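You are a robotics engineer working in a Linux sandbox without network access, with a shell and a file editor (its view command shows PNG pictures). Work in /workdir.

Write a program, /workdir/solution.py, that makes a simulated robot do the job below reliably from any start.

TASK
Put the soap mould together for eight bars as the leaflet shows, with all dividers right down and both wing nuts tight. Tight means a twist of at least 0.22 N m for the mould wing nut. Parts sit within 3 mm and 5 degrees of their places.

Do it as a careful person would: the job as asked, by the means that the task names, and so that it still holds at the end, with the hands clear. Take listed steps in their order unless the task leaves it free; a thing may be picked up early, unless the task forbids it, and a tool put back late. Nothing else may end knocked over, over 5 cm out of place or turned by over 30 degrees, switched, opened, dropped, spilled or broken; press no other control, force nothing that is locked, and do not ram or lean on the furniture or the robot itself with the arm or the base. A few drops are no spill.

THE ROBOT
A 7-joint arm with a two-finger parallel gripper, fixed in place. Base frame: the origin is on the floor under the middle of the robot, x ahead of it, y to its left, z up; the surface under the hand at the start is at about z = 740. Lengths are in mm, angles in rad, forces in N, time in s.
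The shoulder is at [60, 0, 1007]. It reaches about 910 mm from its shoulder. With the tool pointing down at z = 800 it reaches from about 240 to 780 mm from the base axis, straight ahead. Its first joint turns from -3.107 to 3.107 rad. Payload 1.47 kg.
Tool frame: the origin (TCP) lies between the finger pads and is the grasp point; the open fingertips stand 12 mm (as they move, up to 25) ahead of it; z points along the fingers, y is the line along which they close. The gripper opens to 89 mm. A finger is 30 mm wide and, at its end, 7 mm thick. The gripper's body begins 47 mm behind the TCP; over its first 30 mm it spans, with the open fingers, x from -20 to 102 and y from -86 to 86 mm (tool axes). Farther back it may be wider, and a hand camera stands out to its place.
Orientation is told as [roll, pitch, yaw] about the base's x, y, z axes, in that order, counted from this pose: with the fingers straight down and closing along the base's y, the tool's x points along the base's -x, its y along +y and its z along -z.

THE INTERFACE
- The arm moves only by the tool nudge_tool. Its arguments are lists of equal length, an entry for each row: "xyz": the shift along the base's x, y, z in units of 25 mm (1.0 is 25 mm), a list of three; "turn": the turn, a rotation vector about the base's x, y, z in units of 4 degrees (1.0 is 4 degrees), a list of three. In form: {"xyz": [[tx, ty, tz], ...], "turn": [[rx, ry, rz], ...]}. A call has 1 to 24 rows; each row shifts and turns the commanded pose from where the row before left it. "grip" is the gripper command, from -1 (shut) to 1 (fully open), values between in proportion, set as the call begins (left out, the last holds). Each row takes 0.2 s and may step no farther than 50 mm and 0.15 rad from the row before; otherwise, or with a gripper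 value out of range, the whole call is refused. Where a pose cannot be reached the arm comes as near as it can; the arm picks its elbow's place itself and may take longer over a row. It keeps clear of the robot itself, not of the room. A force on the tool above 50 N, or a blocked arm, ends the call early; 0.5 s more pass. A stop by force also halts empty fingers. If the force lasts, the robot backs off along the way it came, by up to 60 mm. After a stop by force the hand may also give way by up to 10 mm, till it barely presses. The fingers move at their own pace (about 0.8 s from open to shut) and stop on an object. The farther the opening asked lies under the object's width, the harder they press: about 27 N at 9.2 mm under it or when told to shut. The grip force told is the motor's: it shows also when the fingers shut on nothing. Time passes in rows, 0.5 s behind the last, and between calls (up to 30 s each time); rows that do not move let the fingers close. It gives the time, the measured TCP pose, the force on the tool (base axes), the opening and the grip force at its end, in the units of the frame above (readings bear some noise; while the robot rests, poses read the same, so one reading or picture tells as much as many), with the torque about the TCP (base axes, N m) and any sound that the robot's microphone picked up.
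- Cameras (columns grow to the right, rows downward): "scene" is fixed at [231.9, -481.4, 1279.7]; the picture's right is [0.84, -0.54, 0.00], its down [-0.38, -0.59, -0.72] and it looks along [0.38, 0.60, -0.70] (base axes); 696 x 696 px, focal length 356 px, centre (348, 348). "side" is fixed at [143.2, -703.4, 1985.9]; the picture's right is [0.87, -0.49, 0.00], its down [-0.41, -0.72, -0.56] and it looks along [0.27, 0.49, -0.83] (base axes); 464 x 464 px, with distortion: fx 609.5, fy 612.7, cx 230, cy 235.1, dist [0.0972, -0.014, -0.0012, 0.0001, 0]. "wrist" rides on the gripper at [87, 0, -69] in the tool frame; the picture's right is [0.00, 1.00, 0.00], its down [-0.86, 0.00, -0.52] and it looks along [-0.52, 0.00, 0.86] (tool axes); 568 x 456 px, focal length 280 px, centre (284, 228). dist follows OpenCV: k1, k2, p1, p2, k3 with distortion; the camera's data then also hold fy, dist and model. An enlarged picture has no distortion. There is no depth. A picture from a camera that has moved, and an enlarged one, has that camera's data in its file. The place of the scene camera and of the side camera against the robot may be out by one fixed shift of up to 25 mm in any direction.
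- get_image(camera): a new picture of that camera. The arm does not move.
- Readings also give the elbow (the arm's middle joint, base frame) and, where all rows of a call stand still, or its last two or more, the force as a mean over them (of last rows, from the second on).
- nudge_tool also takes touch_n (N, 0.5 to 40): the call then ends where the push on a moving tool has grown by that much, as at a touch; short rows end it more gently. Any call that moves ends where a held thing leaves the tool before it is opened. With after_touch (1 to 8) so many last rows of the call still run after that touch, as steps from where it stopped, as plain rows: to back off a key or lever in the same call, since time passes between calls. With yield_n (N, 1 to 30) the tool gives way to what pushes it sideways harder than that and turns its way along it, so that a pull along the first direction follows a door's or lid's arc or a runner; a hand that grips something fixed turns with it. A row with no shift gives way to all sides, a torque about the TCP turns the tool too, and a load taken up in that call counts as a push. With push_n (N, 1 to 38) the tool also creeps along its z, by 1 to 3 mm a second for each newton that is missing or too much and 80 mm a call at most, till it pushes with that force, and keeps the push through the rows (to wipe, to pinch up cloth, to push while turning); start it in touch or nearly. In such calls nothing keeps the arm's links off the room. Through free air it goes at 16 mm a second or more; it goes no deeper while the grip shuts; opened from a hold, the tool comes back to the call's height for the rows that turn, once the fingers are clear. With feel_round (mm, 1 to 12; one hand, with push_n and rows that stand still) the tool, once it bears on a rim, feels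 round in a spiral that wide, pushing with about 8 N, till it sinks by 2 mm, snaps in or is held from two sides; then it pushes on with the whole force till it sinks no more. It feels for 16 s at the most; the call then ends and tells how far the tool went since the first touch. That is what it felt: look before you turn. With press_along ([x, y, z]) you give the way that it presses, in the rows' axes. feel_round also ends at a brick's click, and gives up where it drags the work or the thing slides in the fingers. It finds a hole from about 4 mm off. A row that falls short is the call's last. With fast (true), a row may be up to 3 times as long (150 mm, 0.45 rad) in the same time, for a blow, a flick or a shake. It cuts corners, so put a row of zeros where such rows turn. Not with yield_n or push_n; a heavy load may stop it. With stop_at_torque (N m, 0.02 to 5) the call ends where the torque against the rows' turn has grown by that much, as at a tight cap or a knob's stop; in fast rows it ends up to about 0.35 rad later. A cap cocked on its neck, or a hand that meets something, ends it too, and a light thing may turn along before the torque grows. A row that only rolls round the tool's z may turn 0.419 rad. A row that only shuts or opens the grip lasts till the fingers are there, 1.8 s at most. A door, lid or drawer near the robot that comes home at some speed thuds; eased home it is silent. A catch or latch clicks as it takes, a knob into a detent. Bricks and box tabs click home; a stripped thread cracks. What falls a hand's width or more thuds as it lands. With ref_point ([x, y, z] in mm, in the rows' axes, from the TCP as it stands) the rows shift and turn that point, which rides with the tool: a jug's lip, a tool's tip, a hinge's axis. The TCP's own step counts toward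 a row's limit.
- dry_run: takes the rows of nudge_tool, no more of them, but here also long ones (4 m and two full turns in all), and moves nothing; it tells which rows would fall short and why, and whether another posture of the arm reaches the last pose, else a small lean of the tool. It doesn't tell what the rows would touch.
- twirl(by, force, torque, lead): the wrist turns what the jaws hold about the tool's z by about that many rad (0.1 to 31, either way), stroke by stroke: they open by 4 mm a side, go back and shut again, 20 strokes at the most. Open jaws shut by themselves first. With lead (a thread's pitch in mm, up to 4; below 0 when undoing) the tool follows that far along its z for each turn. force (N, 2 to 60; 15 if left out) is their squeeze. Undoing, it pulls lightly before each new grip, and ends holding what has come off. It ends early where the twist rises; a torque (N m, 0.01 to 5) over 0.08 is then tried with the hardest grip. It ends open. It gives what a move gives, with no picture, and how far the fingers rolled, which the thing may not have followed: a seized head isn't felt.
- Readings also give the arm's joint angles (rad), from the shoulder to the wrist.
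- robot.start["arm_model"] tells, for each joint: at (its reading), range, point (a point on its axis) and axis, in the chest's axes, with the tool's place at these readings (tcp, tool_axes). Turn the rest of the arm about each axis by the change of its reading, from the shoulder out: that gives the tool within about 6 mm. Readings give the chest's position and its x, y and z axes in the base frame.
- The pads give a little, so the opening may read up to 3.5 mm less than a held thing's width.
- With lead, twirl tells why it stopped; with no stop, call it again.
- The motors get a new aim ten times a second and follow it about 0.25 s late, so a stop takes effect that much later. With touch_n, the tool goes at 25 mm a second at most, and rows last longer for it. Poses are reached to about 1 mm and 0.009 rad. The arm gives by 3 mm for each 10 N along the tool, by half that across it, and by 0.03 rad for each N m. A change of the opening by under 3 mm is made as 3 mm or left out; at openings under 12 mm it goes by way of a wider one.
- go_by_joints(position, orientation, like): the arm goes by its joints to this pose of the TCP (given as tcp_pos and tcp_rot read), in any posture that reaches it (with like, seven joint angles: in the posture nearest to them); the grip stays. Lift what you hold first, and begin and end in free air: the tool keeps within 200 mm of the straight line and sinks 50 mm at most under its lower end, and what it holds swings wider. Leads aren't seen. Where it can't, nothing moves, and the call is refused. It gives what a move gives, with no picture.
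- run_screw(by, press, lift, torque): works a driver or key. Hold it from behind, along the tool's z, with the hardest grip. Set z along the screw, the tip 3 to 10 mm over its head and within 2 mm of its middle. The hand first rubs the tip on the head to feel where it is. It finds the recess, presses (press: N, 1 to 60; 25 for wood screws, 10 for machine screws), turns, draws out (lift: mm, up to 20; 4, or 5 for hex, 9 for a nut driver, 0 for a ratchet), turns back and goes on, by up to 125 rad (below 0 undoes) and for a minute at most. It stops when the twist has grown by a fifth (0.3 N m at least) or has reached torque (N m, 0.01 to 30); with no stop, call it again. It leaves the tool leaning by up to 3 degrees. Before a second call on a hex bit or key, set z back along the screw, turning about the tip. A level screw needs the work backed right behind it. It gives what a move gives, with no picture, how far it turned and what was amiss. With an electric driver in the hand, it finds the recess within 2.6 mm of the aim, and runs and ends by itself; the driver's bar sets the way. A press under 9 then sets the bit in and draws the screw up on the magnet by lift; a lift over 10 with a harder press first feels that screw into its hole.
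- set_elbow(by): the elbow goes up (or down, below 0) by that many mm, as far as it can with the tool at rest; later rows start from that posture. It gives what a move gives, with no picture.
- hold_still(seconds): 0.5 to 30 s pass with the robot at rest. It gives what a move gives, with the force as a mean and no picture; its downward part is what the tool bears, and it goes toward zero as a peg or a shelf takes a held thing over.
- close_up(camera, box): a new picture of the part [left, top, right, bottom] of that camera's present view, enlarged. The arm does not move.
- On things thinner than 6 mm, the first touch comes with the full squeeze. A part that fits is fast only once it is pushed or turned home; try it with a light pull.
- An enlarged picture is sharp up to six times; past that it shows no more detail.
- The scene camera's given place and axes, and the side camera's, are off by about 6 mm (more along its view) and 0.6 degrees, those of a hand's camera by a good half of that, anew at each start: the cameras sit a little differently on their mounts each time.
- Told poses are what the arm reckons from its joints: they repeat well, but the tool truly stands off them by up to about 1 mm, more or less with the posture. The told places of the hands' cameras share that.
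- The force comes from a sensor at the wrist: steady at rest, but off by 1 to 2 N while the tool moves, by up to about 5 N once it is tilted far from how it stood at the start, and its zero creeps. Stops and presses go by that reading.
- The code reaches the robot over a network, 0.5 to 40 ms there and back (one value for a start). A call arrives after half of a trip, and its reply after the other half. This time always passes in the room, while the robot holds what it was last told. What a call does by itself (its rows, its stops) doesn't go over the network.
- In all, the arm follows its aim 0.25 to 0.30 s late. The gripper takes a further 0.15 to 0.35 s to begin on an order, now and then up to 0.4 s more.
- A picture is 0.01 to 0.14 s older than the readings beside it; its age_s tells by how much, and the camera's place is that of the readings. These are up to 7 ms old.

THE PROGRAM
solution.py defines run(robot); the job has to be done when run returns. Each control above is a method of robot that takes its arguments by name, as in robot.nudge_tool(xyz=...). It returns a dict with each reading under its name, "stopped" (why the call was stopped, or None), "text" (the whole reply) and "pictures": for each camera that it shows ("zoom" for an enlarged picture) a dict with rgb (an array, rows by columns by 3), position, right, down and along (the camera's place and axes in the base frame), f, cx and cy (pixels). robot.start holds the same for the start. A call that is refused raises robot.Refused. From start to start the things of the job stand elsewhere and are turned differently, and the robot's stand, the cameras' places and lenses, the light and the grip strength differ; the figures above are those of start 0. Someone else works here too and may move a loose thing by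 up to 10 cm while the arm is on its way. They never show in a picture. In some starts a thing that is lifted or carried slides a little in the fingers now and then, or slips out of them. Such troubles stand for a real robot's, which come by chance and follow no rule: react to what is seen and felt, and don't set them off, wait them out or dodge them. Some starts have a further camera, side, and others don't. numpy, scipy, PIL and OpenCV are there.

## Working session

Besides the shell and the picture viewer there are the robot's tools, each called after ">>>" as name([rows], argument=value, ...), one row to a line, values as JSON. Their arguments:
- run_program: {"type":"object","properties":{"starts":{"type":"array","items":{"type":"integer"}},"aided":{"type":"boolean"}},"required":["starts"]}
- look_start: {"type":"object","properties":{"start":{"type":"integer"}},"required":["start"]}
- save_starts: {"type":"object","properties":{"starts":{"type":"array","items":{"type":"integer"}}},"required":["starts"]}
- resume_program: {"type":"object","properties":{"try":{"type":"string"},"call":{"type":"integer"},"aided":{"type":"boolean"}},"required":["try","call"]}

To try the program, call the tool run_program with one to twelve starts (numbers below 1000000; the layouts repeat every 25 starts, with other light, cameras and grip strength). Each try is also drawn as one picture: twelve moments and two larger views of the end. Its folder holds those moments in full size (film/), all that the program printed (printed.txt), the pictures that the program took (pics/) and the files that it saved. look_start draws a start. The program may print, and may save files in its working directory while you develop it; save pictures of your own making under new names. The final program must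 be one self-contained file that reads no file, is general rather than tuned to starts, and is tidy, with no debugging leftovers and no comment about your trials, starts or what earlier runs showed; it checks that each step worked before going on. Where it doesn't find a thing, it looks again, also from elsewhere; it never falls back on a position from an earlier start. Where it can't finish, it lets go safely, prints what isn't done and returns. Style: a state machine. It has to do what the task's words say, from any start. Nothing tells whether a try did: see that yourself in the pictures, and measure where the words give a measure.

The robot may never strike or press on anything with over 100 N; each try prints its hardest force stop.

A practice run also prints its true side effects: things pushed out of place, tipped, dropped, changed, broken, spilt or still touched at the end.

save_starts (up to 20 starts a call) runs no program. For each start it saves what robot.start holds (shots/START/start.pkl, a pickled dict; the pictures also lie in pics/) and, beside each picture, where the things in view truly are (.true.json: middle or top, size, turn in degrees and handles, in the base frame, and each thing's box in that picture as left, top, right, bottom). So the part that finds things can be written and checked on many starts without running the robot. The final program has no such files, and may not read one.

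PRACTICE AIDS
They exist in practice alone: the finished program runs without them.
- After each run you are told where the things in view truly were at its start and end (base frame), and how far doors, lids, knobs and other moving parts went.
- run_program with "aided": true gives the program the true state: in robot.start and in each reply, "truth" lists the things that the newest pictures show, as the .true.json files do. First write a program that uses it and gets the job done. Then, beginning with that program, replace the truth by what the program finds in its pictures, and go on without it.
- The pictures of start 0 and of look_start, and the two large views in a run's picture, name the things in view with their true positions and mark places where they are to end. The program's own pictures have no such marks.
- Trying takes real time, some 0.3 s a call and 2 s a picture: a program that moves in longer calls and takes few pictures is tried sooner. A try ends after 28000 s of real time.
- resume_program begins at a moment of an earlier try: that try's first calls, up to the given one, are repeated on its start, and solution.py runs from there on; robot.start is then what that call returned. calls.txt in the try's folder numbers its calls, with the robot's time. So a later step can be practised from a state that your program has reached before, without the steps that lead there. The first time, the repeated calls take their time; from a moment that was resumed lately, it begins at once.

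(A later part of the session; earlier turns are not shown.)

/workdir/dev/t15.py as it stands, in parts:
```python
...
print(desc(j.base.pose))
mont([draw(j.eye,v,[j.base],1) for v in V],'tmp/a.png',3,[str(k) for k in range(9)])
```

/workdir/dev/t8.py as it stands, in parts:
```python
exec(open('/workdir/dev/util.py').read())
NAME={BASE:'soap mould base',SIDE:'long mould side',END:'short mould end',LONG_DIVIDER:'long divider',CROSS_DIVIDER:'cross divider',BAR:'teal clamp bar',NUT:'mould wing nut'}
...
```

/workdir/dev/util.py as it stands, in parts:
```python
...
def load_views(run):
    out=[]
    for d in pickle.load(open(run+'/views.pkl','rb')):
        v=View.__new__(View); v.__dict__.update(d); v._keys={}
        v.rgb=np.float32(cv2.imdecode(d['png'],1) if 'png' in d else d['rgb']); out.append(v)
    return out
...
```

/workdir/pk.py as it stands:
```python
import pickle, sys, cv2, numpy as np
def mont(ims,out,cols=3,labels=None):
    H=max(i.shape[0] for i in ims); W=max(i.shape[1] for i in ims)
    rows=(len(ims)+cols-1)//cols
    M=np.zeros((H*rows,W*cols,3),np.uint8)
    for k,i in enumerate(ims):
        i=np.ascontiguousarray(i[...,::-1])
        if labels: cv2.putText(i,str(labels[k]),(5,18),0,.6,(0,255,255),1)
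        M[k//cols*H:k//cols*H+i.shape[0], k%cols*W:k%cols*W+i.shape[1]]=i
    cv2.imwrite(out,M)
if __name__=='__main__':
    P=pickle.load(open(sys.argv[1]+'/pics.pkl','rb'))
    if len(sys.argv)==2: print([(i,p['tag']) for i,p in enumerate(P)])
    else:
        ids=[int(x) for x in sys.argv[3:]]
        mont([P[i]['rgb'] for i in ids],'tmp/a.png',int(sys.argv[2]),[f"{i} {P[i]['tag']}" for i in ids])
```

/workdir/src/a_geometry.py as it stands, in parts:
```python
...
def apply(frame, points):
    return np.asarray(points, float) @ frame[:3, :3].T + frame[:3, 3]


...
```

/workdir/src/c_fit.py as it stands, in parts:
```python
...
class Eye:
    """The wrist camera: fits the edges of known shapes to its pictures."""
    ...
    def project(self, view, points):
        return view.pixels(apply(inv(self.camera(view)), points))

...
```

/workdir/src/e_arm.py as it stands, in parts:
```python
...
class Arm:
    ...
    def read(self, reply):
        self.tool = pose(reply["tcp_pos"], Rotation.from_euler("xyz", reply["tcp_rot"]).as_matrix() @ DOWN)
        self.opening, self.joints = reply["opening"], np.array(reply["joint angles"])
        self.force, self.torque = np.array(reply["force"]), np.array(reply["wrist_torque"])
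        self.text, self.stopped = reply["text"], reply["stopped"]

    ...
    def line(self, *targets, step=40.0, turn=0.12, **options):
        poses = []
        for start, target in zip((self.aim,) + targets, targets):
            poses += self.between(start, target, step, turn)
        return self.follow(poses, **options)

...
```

```bash
cd /workdir && python3 - <<'E'
exec(open('/workdir/dev/util.py').read())
V=load_views('runs/020_start4'); eye=Eye.__new__(Eye); eye.mount=V[0].mount; ims=[]
for k,x0 in ((0,-79),(1,79)):
    v=V[k]; X,Y=np.meshgrid(np.arange(-20,20,.1)+x0,np.arange(-75,75,.1),indexing='ij')
    P=apply(v.rack,np.dstack([X,Y,0*X+18])); u=np.float32(eye.project(v,P))
    im=np.uint8(np.clip(255*(cv2.remap(v.rgb,u,None,cv2.INTER_CUBIC).clip(0)/160)**.8,0,255))
    for y in range(-70,71,10): cv2.line(im,((y+75)*10,0),((y+75)*10,12),(255,255,0)); cv2.putText(im,str(y),((y+75)*10-10,26),0,.4,(255,255,0))
    ims.append(im)
low=np.zeros((456,1500,3),np.uint8); low[:,:568]=np.uint8(V[2].rgb); low[:,600:1168]=np.uint8(V[3].rgb)
cv2.imwrite('tmp/a.png',np.vstack(ims+[low])[...,::-1])
E
```

```text
(no output)
```

View /workdir/tmp/a.png

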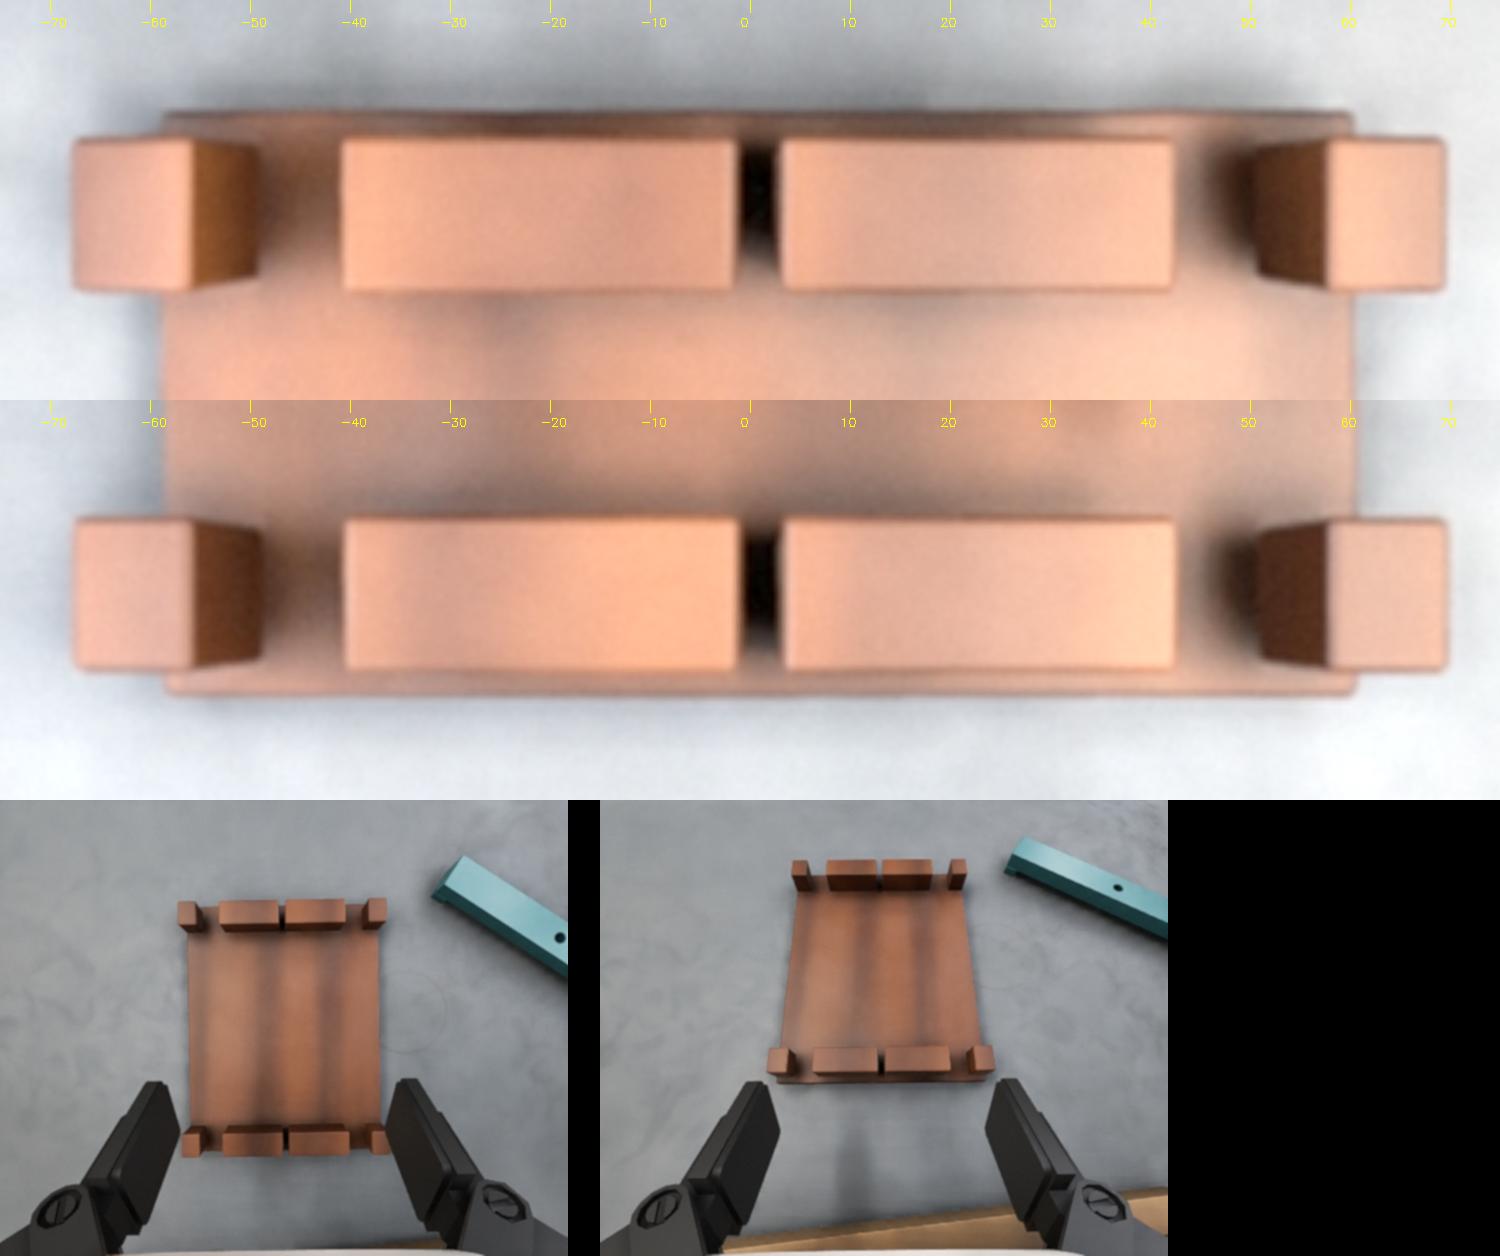

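```bash
cd /workdir && W=118 ./lg runs/018_start4 | sed -n '/== thread_bar #69/,/== screw #758/p' | grep -v "grip=" | cut -c1-118 | head -75; W=118 ./lg runs/018_start4 | sed -n '/== screw #758/,/== choose #835/p' | grep -E "stop_|==| n1 p" | cut -c1-100 | awk '/tighten/{t=1} t||/stop_/' | head -40
```

```text
== thread_bar #692
 #693 n5 touch=3 p 687.5 36.7 863.4 F 0.2 1.9 -2.1 M -0.29 0.02 -0.01 o24.0 e -0.2 -1.1 -0.7
 fit v[126] B 47/47 e0 d[-0.08 -0.51 0.18 -0.02 -0.05 0.12]
 fit v[126] B 47/47 e0 d[0.11 -0.09 0.07 0 -0.01 -0.01]; LS 77/86 e6 d[0.02 0.09 0.01 0 0 0.05]; LS 70/87 e5 d[0.02 -0
 #695 n1 p 687.2 37.1 862.0 F 0.2 1.8 -2.1 M -0.28 0.02 -0.01 o24.0 e -0.4 -0.4 -0.5
 #696 n7 touch=3 p 687.5 37.0 856.1 F 0.2 1.8 -2.0 M -0.27 0.02 0.00 o24.0 e -0.2 -0.5 -0.4
== sink #696
 #697 n1 touch=6 p 687.5 37.0 856.3 F 0.1 1.8 -2.1 M -0.27 0.01 -0.01 o24.0 e -0.3 -0.5 -0.2
 #698 n11 touch=5 p 688.2 36.9 839.2 F -0.3 1.9 -0.5 M -0.27 0.03 0.00 o24.0 TOUCH11: e 0.4 -0.6 0.0
 #699 n2 p 687.9 36.8 839.1 F -0.6 2.2 2.1 M -0.24 0.12 0.01 o24.0 e 0.1 -0.7 1.9
== release #699 excess 0.6
 #700 n1 p 687.8 36.9 839.1 F 0.0 2.2 -0.4 M -0.28 0.06 -0.02 o24.0 e 0.0 -0.6 0.0
 #702 n6 p 686.4 44.4 893.3 F 0.1 1.9 -1.0 M -0.30 0.00 -0.01 o37.6 e -0.3 -0.9 -0.2
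 fit v[127] B 117/117 e56 d[0.41 -0.16 -0.22 -0.08 -0.02 0.04]
 fit v[127] B 117/117 e56 d[0.08 0.04 0.01 -0.01 -0.01 -0.01]; LS 94/103 e9 d[-0.08 0.07 0.02 0 0 -0.06]; LS 99/121 e8
== choose #703
== study_nut #703
 #705 n18 p 488.3 -455.6 876.7 F -2.0 2.3 -1.5 M -0.38 -0.33 -0.02 o49.5 e 0.0 -1.6 0.7
 #706 n3 p 488.1 -454.4 836.7 F -1.9 2.4 -1.1 M -0.35 -0.31 -0.03 o49.5 e -0.2 -0.4 0.8
 nut search [128] 0.97 [514.66 -477.59 748.40 | 93.83 3.97 -3.19] 
 #708 n13 p 513.6 -499.3 840.0 F 0.6 1.5 0.3 M -0.25 0.08 0.00 o49.5 e 0.2 -0.6 0.4
 #709 n2 p 513.1 -499.4 806.9 F 0.3 1.4 0.0 M -0.22 0.03 0.00 o49.5 e -0.3 -0.7 0.6
 nut fit [128, 129] 0.95 [514.41 -477.22 748.20 | 92.49 0.35 -2.62] 
== take_nut #710
 #712 n2 p 513.1 -499.0 791.0 F 0.1 1.2 -0.7 M -0.17 0.01 0.00 o43.6 e -0.3 -0.6 0.7
 #713 n1 p 513.1 -498.9 790.9 F 0.5 1.2 -0.5 M -0.18 0.06 0.00 o43.6 e -0.3 -0.5 0.6
 #714 n8 touch=5 p 513.0 -499.2 768.5 F 0.3 1.4 -0.5 M -0.20 0.04 -0.01 o43.6 e -0.4 -0.8 0.2
 #715 n1 p 513.2 -499.0 766.0 F 0.4 1.4 -0.4 M -0.21 0.05 0.01 o43.6 e -0.2 -0.6 -0.3
 #716 n1 p 513.3 -499.2 766.4 F 0.3 1.4 -0.3 M -0.21 0.04 0.01 o43.6 e -0.3 -1.2 -0.0
 #717 n1 p 513.8 -498.1 766.2 F 0.3 1.5 -0.2 M -0.22 0.04 0.00 o43.6 e 0.1 -0.6 -0.1
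 #719 n4 p 513.1 -498.0 796.3 F 0.4 1.7 -0.6 M -0.25 0.04 0.00 o34.1 e -0.6 -0.5 -0.0
 nut fit [130] 0.87 [-20.82 0.34 18.76 | -90.71 -1.24 -91.06] held
== put_nut_down #720
 #721 n17 p 365.6 -306.2 846.5 F -3.3 3.0 -1.7 M -0.31 -0.36 0.01 o34.1 e -0.6 -0.3 0.4
 #722 n4 p 366.1 -306.7 782.7 F -3.2 2.8 -1.9 M -0.31 -0.37 0.03 o34.1 e -0.1 -0.8 0.2
 nut fit [131] 0.96 [-21.97 0.10 20.85 | -92.76 -0.22 -90.22] held
 #724 n1 p 365.5 -306.3 790.8 F -3.6 3.0 -2.0 M -0.34 -0.41 0.04 o34.1 e -0.7 -0.4 0.3
 #725 n5 touch=4 p 366.0 -306.6 776.5 F -3.2 3.1 -1.9 M -0.34 -0.37 -0.01 o34.1 e -0.2 -0.7 0.3
 #726 n10 touch=3 p 365.5 -306.7 771.1 F -3.0 2.9 -0.8 M -0.29 -0.34 0.00 o34.1 e -0.7 -0.8 0.9
 #728 n5 p 366.0 -307.3 820.4 F -3.3 2.9 -1.8 M -0.33 -0.38 0.01 o47.5 e -0.2 -1.4 0.2
== study_nut #728
 #730 n7 p 347.6 -287.7 836.0 F -1.9 1.9 -1.1 M -0.30 -0.31 -0.01 o50.8 e -0.0 -0.4 0.1
 #731 s by=100 p 347.4 -288.0 836.0 F -2.1 1.9 -1.0 M -0.29 -0.33 -0.01 o50.8 
 #732 n1 p 348.0 -287.0 836.0 F -1.9 1.9 -0.9 M -0.29 -0.30 -0.02 o50.8 e 0.4 0.3 0.1
 nut search [132] 0.88 [369.98 -312.25 740.37 | -2.66 0.65 45.97] 
 #734 n14 p 369.7 -312.6 839.5 F 0.3 1.5 -0.8 M -0.24 0.04 0.00 o50.8 e -0.1 -0.6 0.1
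 #735 s by=100 p 369.9 -312.3 839.4 F 0.2 1.6 -0.7 M -0.24 0.03 0.00 o50.8 
 #736 n2 p 370.1 -311.9 805.3 F 0.2 1.4 -0.9 M -0.21 0.03 -0.01 o50.8 e 0.3 0.1 -0.7
 nut fit [132, 133] 0.89 [369.34 -312.34 740.16 | -1.15 0.20 46.08] 
== take_nut #737
 #739 n2 p 369.7 -312.3 789.8 F 0.5 1.3 -0.3 M -0.20 0.07 -0.01 o25.5 e 0.4 -0.0 -0.2
 #740 s by=100 p 369.5 -312.1 789.8 F 0.5 1.3 -0.4 M -0.19 0.07 0.00 o25.5 
 #741 n1 p 369.5 -312.2 789.8 F 0.5 1.3 -0.5 M -0.20 0.07 0.00 o25.5 e 0.2 0.1 -0.2
 #742 n8 touch=5 p 369.1 -312.4 767.6 F 0.5 1.4 -0.7 M -0.21 0.06 0.00 o25.5 e -0.2 -0.1 -0.4
 #743 n1 p 369.2 -312.2 765.6 F 0.3 1.7 -0.4 M -0.23 0.04 0.00 o25.5 e -0.1 0.1 -0.4
 #745 n4 p 368.7 -312.2 795.5 F 0.3 1.1 -1.0 M -0.17 0.04 0.00 o15.6 e -0.6 0.1 -0.5
 nut fit [134] 0.96 [-1.23 0.01 26.55 | 177.00 -2.66 -177.43] held
== carry_nut #746
 #747 n24 p 431.0 -192.5 878.7 F 0.4 1.1 -0.7 M -0.16 0.05 0.00 o15.6 
 #748 n24 p 451.7 -53.4 878.8 F 0.6 1.0 -0.8 M -0.15 0.08 -0.01 o15.6 
 #749 n12 p 444.6 14.3 879.1 F 0.3 1.1 -0.6 M -0.17 0.04 -0.01 o15.6 e -0.4 -0.0 -0.3
 #750 s by=100 p 444.7 14.2 879.1 F 0.5 1.0 -0.4 M -0.15 0.07 -0.01 o15.6 
 #751 n1 p 444.7 14.5 867.0 F 0.6 1.2 -0.9 M -0.18 0.08 0.00 o15.6 e -0.3 0.2 0.3
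 fit v[135] B 70/115 e12 d[0.11 -0.32 0.51 -0.14 0.13 -0.05]
 fit v[135] B 114/116 e56 d[-0.26 -0.46 -0.11 0 0.01 0.]; LS 84/112 e4 d[-0.02 0.25 -0.03 0 0 -0.04]; LS 75/84 e9 d[0.
 nut fit [136] 0.96 [-1.19 0.11 26.75 | 177.22 -3.15 -177.33] held
 #754 n1 p 444.9 13.1 861.6 F 0.5 1.5 -0.8 M -0.23 0.06 -0.01 o15.6 e -0.1 -0.7 0.0
 #755 n12 touch=3 p 445.1 13.3 854.8 F 0.6 1.4 -0.6 M -0.18 0.01 0.00 o15.6 TOUCH12: e 0.0 -0.5 0.0
== start_nut #755
 #756 n20 push_=4 p 444.6 10.9 854.0 F -1.4 1.1 3.1 M -0.12 0.07 0.03 o14.7 e -0.6 0.1 -0.8
 #757 h secon=0.5 p 444.6 10.9 854.0 F -1.5 1.1 2.8 M -0.08 0.06 0.01 o14.7 
 #758 n5 touch=4 p 444.6 10.9 854.1 F -0.3 1.2 -1.1 M -0.11 0.10 -0.02 o14.7 TOUCH5: e 0.0 0.0 0.0
== screw #758
 #763 n16 stop_=0.12 p 445.5 13.6 849.6 F 2.3 5.2 -0.6 M -0.20 0.03 0.03 o14.7 e 0.8 1.6 -0.7
 #768 n16 stop_=0.12 p 445.3 13.2 849.7 F -0.4 4.7 -0.4 M -0.17 -0.01 0.03 o14.7 e 0.4 0.9 -0.6
 #773 n16 stop_=0.12 p 445.1 12.6 849.2 F 1.9 4.4 -0.4 M -0.07 -0.03 0.03 o14.7 e 0.3 0.1 -1.1
 #778 n16 stop_=0.12 p 445.0 12.7 849.5 F 2.4 1.2 -3.5 M -0.18 0.03 -0.03 o14.7 e 0.1 0.0 -0.8
 #783 n16 stop_=0.12 p 444.9 12.1 849.7 F 1.4 1.6 -1.1 M -0.26 0.06 -0.03 o14.7 e -0.2 -0.6 -0.6
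 #788 n16 stop_=0.12 p 445.2 12.3 849.6 F 0.7 1.3 -0.6 M -0.14 0.08 -0.01 o14.7 e 0.0 -0.4 -0.7
 #793 n16 stop_=0.12 p 445.0 12.0 849.7 F 1.1 1.8 -0.8 M -0.16 0.16 -0.02 o14.7 e -0.4 -0.7 -0.6
 #798 n16 stop_=0.12 p 445.0 11.9 849.6 F -0.5 -0.3 -1.1 M -0.36 -0.01 -0.01 o14.7 e -0.5 -0.8 -0.7
 #803 n16 stop_=0.12 p 445.1 11.9 849.4 F -2.0 2.8 -1.3 M -0.20 0.00 -0.01 o14.7 e -0.5 -0.6 -0.9
 #808 n16 stop_=0.12 p 445.2 12.0 849.5 F -1.7 3.1 -1.0 M -0.15 0.13 0.03 o14.7 e -0.3 -0.5 -0.8
 #813 n16 stop_=0.12 p 445.1 12.0 849.7 F -0.6 2.0 -1.1 M -0.26 0.13 -0.14 o14.7 TORQ16: e 0.0 0.0 0
== tighten #813
 #814 n1 p 445.1 12.0 849.7 F -0.2 1.2 -1.0 M -0.12 0.08 0.11 o14.7 e 0.0 -0.0 0.0
 #815 n1 p 445.1 12.0 849.7 F 0.2 1.3 -0.9 M -0.10 0.08 0.15 o14.7 e 0.1 -0.0 0.0
 #816 n1 p 445.0 12.0 849.7 F 0.4 1.3 -1.0 M -0.06 0.13 0.13 o14.7 e -0.0 -0.1 0.0
 #817 n1 p 445.0 12.0 849.7 F 0.2 1.5 -1.3 M -0.33 0.08 0.15 o14.7 e 0.0 -0.1 0.0
 #818 n1 p 445.0 12.0 849.7 F 0.1 1.4 -1.1 M -0.14 0.10 0.22 o14.7 e 0.0 -0.1 0.0
 #819 n1 p 445.0 12.0 849.7 F 0.2 1.1 -1.1 M -0.14 0.07 0.12 o14.7 e 0.1 -0.2 0.0
 #820 n1 p 445.0 12.0 849.6 F 0.3 1.5 -0.9 M -0.18 0.12 0.24 o14.7 e 0.1 -0.2 -0.1
 #821 n1 p 445.0 12.0 849.6 F 0.4 1.2 -0.7 M -0.32 0.13 0.17 o14.7 e 0.1 -0.2 -0.1
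 #823 n1 p 445.0 12.2 850.4 F 0.8 1.8 -0.7 M -0.27 0.12 0.00 o44.0 e -0.5 -0.4 0.1
 #826 n1 p 445.5 13.0 850.5 F -2.5 2.8 -0.1 M -0.13 0.08 0.27 o14.7 e -0.0 0.4 0.2
 #827 n1 p 445.5 13.0 850.5 F -0.2 1.6 -1.2 M -0.38 0.10 0.21 o14.7 e -0.0 0.4 0.2
 #828 n1 p 445.5 13.0 850.5 F 0.2 1.4 -0.8 M -0.19 0.07 0.26 o14.7 e -0.0 0.4 0.2
 #829 n1 p 445.6 13.0 850.5 F 0.3 1.0 -0.6 M -0.31 0.12 0.35 o15.2 e 0.1 0.4 0.2
 #830 n1 p 445.6 13.0 850.5 F 0.5 1.6 -0.8 M -0.17 0.04 0.33 o15.2 e 0.1 0.4 0.2
 #831 n1 p 445.6 13.0 850.5 F 1.0 1.4 -0.9 M -0.43 0.22 0.36 o15.2 e 0.1 0.4 0.2
 #832 n1 p 445.6 13.0 850.5 F 1.1 1.6 -0.9 M -0.45 0.22 0.21 o15.2 e 0.1 0.4 0.0
== choose #835
```

```bash
cd /workdir && wc -l src/*.py dev/*.py && cat mk lg sv && cat src/h_job.py
```

```text
    96 src/a_geometry.py
   147 src/b_shapes.py
   258 src/c_fit.py
   153 src/d_find.py
    89 src/d_nut.py
   208 src/e_arm.py
   241 src/f_plan.py
    80 src/f_plan_nut.py
   197 src/g_bench.py
   457 src/h_job.py
   108 dev/hooks.py
     9 dev/sub.py
    11 dev/t1.py
    38 dev/t10.py
    15 dev/t11.py
     9 dev/t12.py
    29 dev/t13.py
    12 dev/t14.py
    10 dev/t15.py
     8 dev/t2.py
    13 dev/t3.py
    33 dev/t4.py
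    12 dev/t5.py
    12 dev/t6.py
    14 dev/t7.py
    18 dev/t8.py
     9 dev/t9.py
    51 dev/util.py
     1 dev/x0.py
    19 dev/x1.py
    10 dev/x10.py
    30 dev/x2.py
    23 dev/x3.py
    26 dev/x4.py
     5 dev/x5.py
    25 dev/x6.py
    17 dev/x7.py
    16 dev/x8.py
    15 dev/x9.py
    73 dev/x_base.py
  2597 total
#!/bin/sh
cd /workdir; cat src/[a-y]_*.py dev/hooks.py "$@" > solution.py; python3 -m py_compile solution.py
#!/bin/sh
# lg RUN [from-pattern] : compact log
sed -e 's/stopped in row \([0-9]*\): the force on the tool changed.*/TOUCH\1/' -e "s/{'touch_n': /{t/" -e 's/  */ /g' -e 's/\[ /[/g' -e 's/ \]/]/g' -e 's/-0\. /0 /g' -e 's/ 0\. / 0 /g' $1/log.txt | cut -c1-${W:-260}
#!/usr/bin/env python3
# sv cols scale run:view ...
exec(open('/workdir/dev/util.py').read())
ims=[];C={}
for a in sys.argv[3:]:
    r,i=a.split(':'); r=glob.glob('/workdir/runs/'+r)[0]
    if i=='end':
        im=cv2.imread(r+'/film.png')[600:,640:,::-1]; ims.append(im); continue
    if r not in C: C[r]=load_views(r)
    ims.append(show(C[r][int(i.rstrip('n'))],float(sys.argv[2]),not i.endswith('n')))
mont(ims,'/workdir/tmp/a.png',int(sys.argv[1]),sys.argv[3:])
# ---------------------------------------------------------------- the job

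MOST_SETBACKS = 6
CARRY_MARGIN = 22.0
ACROSS_TRIES = (0, 0.7, -0.7, 0, 1.3, -1.3, 0.4, -0.4, 1.9, -1.9)
HOLE_TRIES = [(0, 0)] + [(radius * math.cos(angle), radius * math.sin(angle))
                         for radius, count in ((1.1, 6), (2.1, 9)) for angle in np.arange(count) * 2 * math.pi / count]
JAM_TRIES = ((0, 0), (0, 0), (0.8, 0), (-0.8, 0), (0, 0.7), (0, -0.7), (1.6, 0), (-1.6, 0))
TIGHT = 0.34


class Job(Bench):
    """A state machine: each state is a method that gives the next state, or None at the end."""

    def __init__(self, robot):
        super().__init__(robot)
        self.refusal = robot.Refused
        self.plan = self.nut = self.seat = self.nut_grasp = self.missing = None
        self.setbacks = 0

    def run(self):
        state = self.survey
        while state:
            try:
                state = state()
            except (Trouble, self.refusal) as trouble:
                self.count_setback(trouble)
                state = self.recover
            if self.setbacks > MOST_SETBACKS:
                state = self.give_up()

    def count_setback(self, reason):
        print("Setback:", reason)
        self.setbacks += 1

    # -- getting to know the table

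    def survey(self):
        arm = self.arm
        arm.line(pose(np.r_[arm.tool[:2, 3], max(arm.tool[2, 3], 1060)], arm.tool[:3, :3]))
        arm.jump(self.overhead(arm.shoulder + 480 * rot(EZ * SURVEY_SPOTS[0][0] * DEG)[:, 0], 1170))
        views = self.scan_table()
        self.base = self.find_base(views)
        if not self.base:
            raise Trouble("the base of the mould is not to be seen")
        middle = self.base.pose[:3, 3]
        turned = [self.view_from(pose(np.r_[middle[:2], 935], tool_axes(arm.bearing(middle) + turn)))
                  for turn in (math.pi / 2, -math.pi / 2)]
        if not self.calibrate(views + turned):
            raise Trouble("the pictures of the base do not agree")
        self.find_parts(views)
        return self.choose

    def choose(self):
        """Picks the next step of the leaflet and the part for it."""
        empty = [seat for seat in self.seats if not seat.part]
        if not empty:
            return self.finish
        shape = empty[0].shape
        seats = [seat for seat in empty if seat.shape is shape]
        parts = [part for part in self.loose if part.shape is shape]
        if not parts:
            self.missing = shape, None
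            return self.search
        if shape is NUT:
            self.nut, self.seat = parts[0], seats[0]
            return self.study_nut
        self.plan = plan_seating(self.arm, self.base, parts, seats, self.things)
        for part in parts:
            self.plan = self.plan or plan_shifting(self.arm, self.base, part, seats, self.things)
        if not self.plan:
            print("There is no way to take hold of", seats[0].name)
            return self.give_up
        return self.approach

    # -- boards

    def approach(self):
        """Brings the hand in front of the part and makes sure that it is still there."""
        part, grasp = self.plan.part, self.plan.grasp
        part.pose = expected = part.pose @ self.plan.symmetry
        self.arm.grip(grasp.opening)
        view = self.view_from(part.pose @ grasp.closing @ shift(z=-STANDOFF))
        starts = [expected]
        if part.shape in (SIDE, END) and abs(expected[2, 2]) > 0.95:
            starts.append(expected @ turned_over(part.shape, EZ))
        match = self.eye.best_fit([view], part, starts, where_seen(part), self.things, (4, 2.5, 1.5, 0.8))
        if match.seen > 30 and not match.convincing:
            part.pose = expected
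            return self.lose(part)
        distance, angle = gap(expected @ grasp.closing, part.pose @ grasp.closing)
        return self.take if distance < 8 and angle < 5 * DEG else self.choose

    def take(self):
        arm, part, grasp = self.arm, self.plan.part, self.plan.grasp
        target = part.pose @ grasp.closing
        arm.line(target @ shift(z=-36), step=15)
        if not arm.line(target, step=4, touch_n=5) and gap(arm.tool, target)[0] > 2.5:
            raise Trouble("the fingers met something beside the " + part.shape.name)
        arm.grip(0)
        if abs(arm.opening - grasp.width + 0.8) > 3:
            raise Trouble("the fingers have not closed on the " + part.shape.name)
        off = change_between(target, arm.tool) * (1, 0, 1, 0, 1, 0)
        part.pose, part.held, arm.holding = inv(nudged(grasp.holding, off)), True, True
        if not arm.line(shift(z=25) @ arm.aim, step=6, touch_n=15):
            raise Trouble("the %s is stuck" % part.shape.name)
        return self.carry if self.plan.seat else self.put_down

    def home(self):
        """Where the held part is to end: between the grooves that take it, as they really stand."""
        seat = self.plan.seat
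        goal, holders = seat.pose, {END: SIDE, CROSS_DIVIDER: SIDE, LONG_DIVIDER: END}.get(seat.shape)
        if holders:
            ends = [apply(inv(goal) @ holder.part.pose, (apply(inv(holder.pose), goal[:3, 3])[0], 2, 0))
                    for holder in self.seats if holder.shape is holders]
            left, right = sorted(ends, key=lambda end: end[0])
            goal = goal @ flat_pose(*(left + right)[:2] / 2, 0, math.atan2(*(right - left)[1::-1]))
        return self.base.pose @ goal

    def poised(self, heights, along=0.0, across=(0.0, 0.0)):
        """The tool's pose that holds the part's two lower corners, the far one first, so high over the seat's mouth."""
        part = self.plan.part
        length, _, height = part.shape.size
        far = -math.copysign(1, inv(part.pose)[0, 3])
        turn = far * np.array([0, heights[1] - heights[0], across[0] - across[1]]) / length
        offset = pose((far * along, np.mean(across), self.plan.seat.entry + np.mean(heights)), rot(turn))
        return self.home() @ shift(z=-height) @ offset @ shift(z=height) @ inv(part.pose)

    def carry(self):
        part = self.plan.part
        self.go(self.poised((16, 16)), CARRY_MARGIN)
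        if not self.sight_load() or self.has_slid():
            return self.reset_grip
        if not self.sight_mould()[self.base].share > 0.6:
            raise Trouble("the mould is not where it was")
        return self.thread_bar if part.shape is BAR else self.touch_off

    def has_slid(self):
        distance, angle = gap(inv(self.plan.part.pose), self.plan.grasp.holding)
        return distance > 5 or angle > 2.5 * DEG

    def reset_grip(self):
        """Stands a board that has slid on the table, lets it settle between the fingers and takes it as planned."""
        arm, part, grasp = self.arm, self.plan.part, self.plan.grasp
        self.count_setback("the %s has shifted in the fingers" % part.shape.name)
        target, hang = plan_standing(arm, part.shape, grasp, self.things), 0.4 * part.shape.size[0]
        part.pose = inv(grasp.holding)
        self.go(shift(z=hang) @ target, hang)
        arm.line(target, step=2.5, touch_n=8)
        arm.holding = False
        arm.grip(grasp.width + 8)
        arm.line(target, step=3)
        arm.holding = True
        arm.grip(0)
        arm.line(shift(z=20) @ target, step=6)
        starts = [part.pose @ shift(along) for along in (0, -4, 4, -8, 8, -13, 13, -19, 19)]
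        self.eye.best_fit([arm.look()], part, starts, slack(3, 0.1, 0.3, 0.1, 0.15, 0.1), self.things, (3, 1.5, 0.8))
        along = shift(inv(part.pose)[0, 3] - grasp.holding[0, 3])
        self.plan.grasp = replace(grasp, closing=along @ grasp.closing, holding=along @ grasp.holding)
        return self.carry

    def touch_off(self):
        """Presses the board's lower edge down beside its groove, which levels it and tells its height."""
        arm, part, seat = self.arm, self.plan.part, self.plan.seat
        aside = (math.copysign(0.4 * part.shape.size[1] + 4, inv(seat.pose)[1, 3]),) * 2
        if arm.line(self.poised((10, 10), 0, aside), self.poised((5, 5), 0, aside), step=2.5, touch_n=3):
            arm.line(self.poised((-4, -4), 0, aside), step=1, touch_n=6)
            excess = arm.press() - self.poised((0, 0))[2, 3]
            if abs(excess) < 3:
                level = pose(arm.tool[:3, 3], self.home()[:3, :3])
                tilt = rot_vector((inv(level) @ arm.tool @ part.pose)[:3, :3]) * EY
                part.pose = inv(arm.tool) @ shift(z=-excess) @ level @ spin(-tilt) @ inv(level) @ arm.tool @ part.pose
                arm.line(self.poised((3.5, 3.5), 0, aside), self.poised((3.5, 3.5)), step=3)
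                self.sight_mould()
                return self.enter
        arm.line(shift(z=30) @ arm.aim, step=6)
        return self.reset_grip

    def dip(self, start, stop):
        """Swings a corner down from one pose to the other, feeling for an edge under it; tells whether it got there."""
        arm = self.arm
        arm.line(start, step=2, turn=0.01)
        if arm.follow([blend(start, stop, share) for share in np.linspace(0.1, 1, 10)], touch_n=2.5, stop_at_torque=0.14):
            return True
        arm.line(start)
        return False

    def enter(self):
        """Sets the far corner into its groove, moves it to the groove's end and then lowers the near corner."""
        arm, shape = self.arm, self.plan.part.shape
        back, forth = {SIDE: (-3, 5), LONG_DIVIDER: (-1.4, 2.4)}.get(shape, (-1.8, 2))
        for far in ACROSS_TRIES:
            if self.dip(self.poised((2.5, 2.5), back, (far, far)), self.poised((-3, 2.5), back, (far, far))):
                break
        else:
            raise Trouble("the %s does not find its groove" % shape.name)
        middle, ahead = (self.poised((-3, 2.5), along, (far, far)) for along in (0, forth))
        touched = not arm.line(ahead, step=0.6, touch_n=3)
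        along = unit(ahead[:3, 3] - middle[:3, 3]) @ (arm.tool - middle)[:3, 3] + 0.2 if touched else forth
        for near in ACROSS_TRIES:
            across = far, 0.6 * far + near
            if self.dip(self.poised((-3, 2.5), along, across), self.poised((-3, -3), along, across)):
                self.offset = along - 0.8 if touched else 0, 0.7 * np.array(across)
                return self.sink
        raise Trouble("the %s does not find its second groove" % shape.name)

    def thread_bar(self):
        """Finds the stud with the bar's hole."""
        arm = self.arm
        if not arm.line(self.poised((4, 4)), step=3, touch_n=3):
            raise Trouble("the clamp bar touched the stud too early")
        self.sight_mould()
        for along, across in HOLE_TRIES:
            arm.line(self.poised((2, 2), along, (across, across)))
            if arm.line(self.poised((-4, -4), along, (across, across)), step=0.9, touch_n=3):
                self.offset = 0.7 * along, 0.7 * np.array([across, across])
                return self.sink
            arm.line(self.poised((2, 2), along, (across, across)))
        raise Trouble("the clamp bar does not find its stud")

    def sink(self):
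        """Lowers the part until it is right down, easing it past whatever it catches on."""
        arm, entry = self.arm, self.plan.seat.entry
        along, across = self.offset
        for ahead, aside in JAM_TRIES:
            home = self.poised((-entry, -entry), along + ahead, across + aside)
            arm.line(shift(z=arm.aim[2, 3] - home[2, 3]) @ home, step=0.8, touch_n=6)
            arm.line(shift(z=-3) @ home, step=2, touch_n=5)
            self.excess = arm.press() - home[2, 3]
            if self.excess < 1.5:
                return self.release
            arm.line(shift(z=3.5) @ arm.aim)
        raise Trouble("the %s does not go right down" % self.plan.part.shape.name)

    def let_go(self, opening):
        arm = self.arm
        arm.holding = False
        arm.line(pose(np.r_[arm.aim[:2, 3], arm.tool[2, 3]], arm.aim[:3, :3]))
        arm.grip(opening)
        arm.line(arm.aim @ shift(z=-STANDOFF), step=10)

    def release(self):
        """Lets go of the seated part and checks in a picture that it sits in its place."""
        part, seat = self.plan.part, self.plan.seat
        part.pose, part.held, part.carrier = inv(self.base.pose) @ self.home(), False, self.base
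        self.loose.remove(part)
        seat.part = part
        self.let_go(self.plan.grasp.opening)
        match = self.sight_mould()[part]
        if not match.convincing:
            return self.lose(part)
        return self.choose

    def put_down(self):
        """Sets the part down where it can be taken in a better way."""
        arm, part, rest = self.arm, self.plan.part, self.plan.rest
        self.go(shift(z=24) @ rest @ inv(part.pose))
        self.sight_load()
        arm.line(shift(z=22) @ rest @ inv(part.pose))
        arm.lower(17, 3, step=2)
        arm.lower(12, 2, step=0.7)
        part.pose, part.held = arm.tool @ part.pose, False
        self.let_go(self.plan.grasp.width + 14)
        return self.inspect

    def inspect(self):
        """Looks from two sides at a part that has been set down."""
        arm, part = self.arm, self.plan.part
        arm.grip(FULL_OPENING)
        top, turn = apply(part.pose, corners(part.shape.bounds))[:, 2].max(), rot(EZ * arm.bearing(part.middle))
        views = [self.view_from(self.overhead(part.middle + turn @ (-20, aside, 0), top + 190)) for aside in (-70, 70)]
        if not self.eye.fit(views, {part: AT_REST}, self.things, (6, 4, 2.5, 1.5, 1))[part].convincing:
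            return self.lose(part)
        return self.choose

    # -- setbacks

    def lose(self, part):
        """Forgets a part that is not where it was thought to be, and has it looked for round that place."""
        self.missing = part.shape, self.arm.tool[:3, 3] if part.held else part.middle
        for seat in self.seats:
            if seat.part is part:
                seat.part = None
        if part in self.loose:
            self.loose.remove(part)
        return self.search

    def search(self):
        """Looks for the missing part near its last place, then all over the table."""
        shape, place = self.missing
        part = None
        if place is not None:
            views = self.scan_round(place)
            part = self.find_stray(views, shape, (place[:2] - 230, place[:2] + 230))
        part = part or self.find_stray(self.scan_table(), shape, WORK_AREA)
        if not part:
            print("Not to be found:", shape.name)
            return self.give_up
        self.loose.append(part)
        return self.choose

    def recover(self):
        """Frees the hand after a setback."""
        arm, load = self.arm, self.load
        arm.rest()
        if load and arm.opening < 1.2:
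            arm.holding = False
            return self.lose(load)
        if load:
            arm.line(shift(z=60) @ arm.aim, step=6)
            return self.carry if self.plan.seat else self.put_down
        self.let_go(arm.opening + 8)
        return self.choose if self.base else self.survey

    def give_up(self):
        print("Not done:", ", ".join(seat.name for seat in self.seats if not seat.part))

    def finish(self):
        self.go(self.overhead(self.base.pose[:3, 3], 1100))
        self.sight_mould()

    # -- the wing nuts

    def study_nut(self):
        """Looks closely at how the nut rests, from above and from where the hand will take it."""
        arm, nut = self.arm, self.nut
        level = Relief(self.others(nut)).under(nut.middle)
        arm.grip(50)
        self.go(self.overhead(nut.middle, level + 200))
        views = [self.close_view(nut, 90)]
        if self.outline(views).search(nut, level) < 0.6:
            return self.lose(nut)
        grasp = plan_nut_grasp(arm, nut, self.things)
        if grasp:
            self.go(shift(z=40) @ grasp.tool)
            views.append(self.close_view(nut))
            if self.outline(views).fit(nut, slack(3, 3, 3, 10, 10, 10), level) < 0.6:
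                return self.lose(nut)
            grasp = plan_nut_grasp(arm, nut, self.things, grasp.tool)
        if not grasp:
            print("There is no way to take hold of a wing nut")
            return self.give_up
        self.nut_grasp = grasp
        return self.take_nut

    def take_nut(self):
        arm, nut, grasp = self.arm, self.nut, self.nut_grasp
        arm.grip(grasp.opening)
        self.go(shift(z=24) @ grasp.tool, 3)
        if arm.lower(22, 5, step=3):
            raise Trouble("the fingers met something beside the wing nut")
        arm.settle(grasp.tool, 0.4)
        arm.grip(0)
        if abs(arm.opening - grasp.width + 0.5) > 2.5:
            raise Trouble("the fingers have not closed on the wing nut")
        nut.pose, nut.held, arm.holding = inv(arm.tool) @ nut.pose, True, True
        arm.line(shift(z=30) @ arm.aim, step=8)
        self.outline([self.close_view(nut)]).fit(nut, slack(2, 2, 2, 8, 8, 8))
        return self.carry_nut if grasp.purpose == "screw" else self.put_nut_down

    def put_nut_down(self):
        arm, nut, grasp = self.arm, self.nut, self.nut_grasp
        target = plan_nut_rest(arm, nut, grasp.purpose, self.things)
        self.go(shift(z=12) @ target)
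        self.outline([self.close_view(nut)]).fit(nut, slack(2, 2, 2, 8, 8, 8))
        arm.line(shift(z=8) @ arm.aim)
        arm.lower(apply(arm.aim @ nut.pose, np.concatenate(NUT_PIECES))[:, 2].min() - TABLE_Z - 4, 4, step=3)
        arm.lower(6, 3, step=0.6)
        nut.pose, nut.held, arm.holding = arm.tool @ nut.pose, False, False
        arm.grip(grasp.opening + 4)
        arm.line(shift(z=50) @ arm.aim, step=10)
        return self.study_nut

    def stud_hold(self, heading, height, offset=(0, 0)):
        """The tool's pose that holds the nut upright, this high over the tip of the stud."""
        top = apply(self.base.pose @ self.seat.pose, (*offset, self.seat.entry + height))
        axes = tool_axes(self.arm.bearing(top) + heading)
        return pose(top - axes @ self.nut.pose[:3, 3], axes)

    def carry_nut(self):
        arm, nut, heading = self.arm, self.nut, 110 * DEG
        self.go(self.stud_hold(heading, 8))
        self.sight_mould()
        self.outline([self.close_view(nut)]).fit(nut, slack(1, 0.3, 1, 1, 3, 3))
        for offset in HOLE_TRIES:
            arm.line(self.stud_hold(heading, 2, offset))
            arm.line(self.stud_hold(heading, -7, offset), step=0.8, touch_n=3)
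            if arm.tool[2, 3] < self.stud_hold(heading, -2.2)[2, 3]:
                return self.start_nut
            arm.line(self.stud_hold(heading, 2, offset))
        raise Trouble("the wing nut does not find its stud")

    def twist(self, angle, step=0.2, **options):
        """Turns the hand round the stud, clockwise from above for an angle above zero."""
        count = math.ceil(abs(angle) / step)
        return self.arm.follow([shift(*self.axis) @ spin(-EZ * angle * (k + 1) / count) @ shift(*-self.axis) @ self.arm.aim
                                for k in range(count)], **options)

    def start_nut(self):
        """Turns the nut under a light push until the thread has it."""
        arm, nut = self.arm, self.nut
        for _ in range(3):
            self.axis = apply(arm.tool, nut.pose[:3, 3])
            self.twist(arm.heading(arm.tool) + 110 * DEG, push_n=4)
            arm.rest()
            arm.aim = arm.tool.copy()
            if not arm.line(shift(z=3) @ arm.aim, step=0.6, touch_n=4):
                self.axis = apply(arm.tool, nut.pose[:3, 3])
                nut.pose, nut.held, arm.holding = arm.tool @ nut.pose, False, False
                return self.screw
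            self.twist(arm.heading(arm.tool) - 110 * DEG)
            arm.lower(8, 3, step=0.8)
        raise Trouble("the wing nut does not take the thread")

    def regrip(self):
        """Opens wide enough to pass the wings, goes back half a turn and takes the hub again."""
        arm = self.arm
        arm.grip(WING_SPAN + 10)
        level = apply(self.base.pose @ self.seat.pose, (0, 0, 2.5 + fingertip_reach(2 * HUB_RADIUS)))[2]
        arm.line(pose(np.r_[self.axis[:2], level], tool_axes(arm.bearing(self.axis) + arm.heading(arm.tool))))
        self.twist(-math.pi, 0.35)
        arm.grip(0)
        if abs(arm.opening - 2 * HUB_RADIUS) > 4:
            raise Trouble("the fingers have not closed on the wing nut")

    def screw(self):
        """Runs the nut down by half turns until the twist grows."""
        arm = self.arm
        for _ in range(24):
            self.regrip()
            before = arm.force
            if not self.twist(math.pi, stop_at_torque=0.12):
                return self.tighten
            self.axis[:2] += np.clip(0.06 * (arm.force - before)[:2], -0.4, 0.4)
        raise Trouble("the wing nut does not come down")

    def tighten(self):
        arm, twists = self.arm, [0.0, 0.0]
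        for _ in range(60):
            if arm.heading(arm.tool) < -115 * DEG:
                self.regrip()
            self.twist(3 * DEG)
            twists.append(arm.torque[2])
            if np.mean(twists[-3:]) > TIGHT:
                break
        else:
            raise Trouble("the wing nut does not get tight")
        nut, seat = self.nut, self.seat
        nut.pose, nut.carrier, seat.part = seat.pose @ spin(EZ * (yaw_of(arm.tool) - yaw_of(self.base.pose))), self.base, nut
        self.loose.remove(nut)
        self.let_go(WING_SPAN + 10)
        self.close_view(nut)
        return self.choose


def run(robot):
    Job(robot).run()
```

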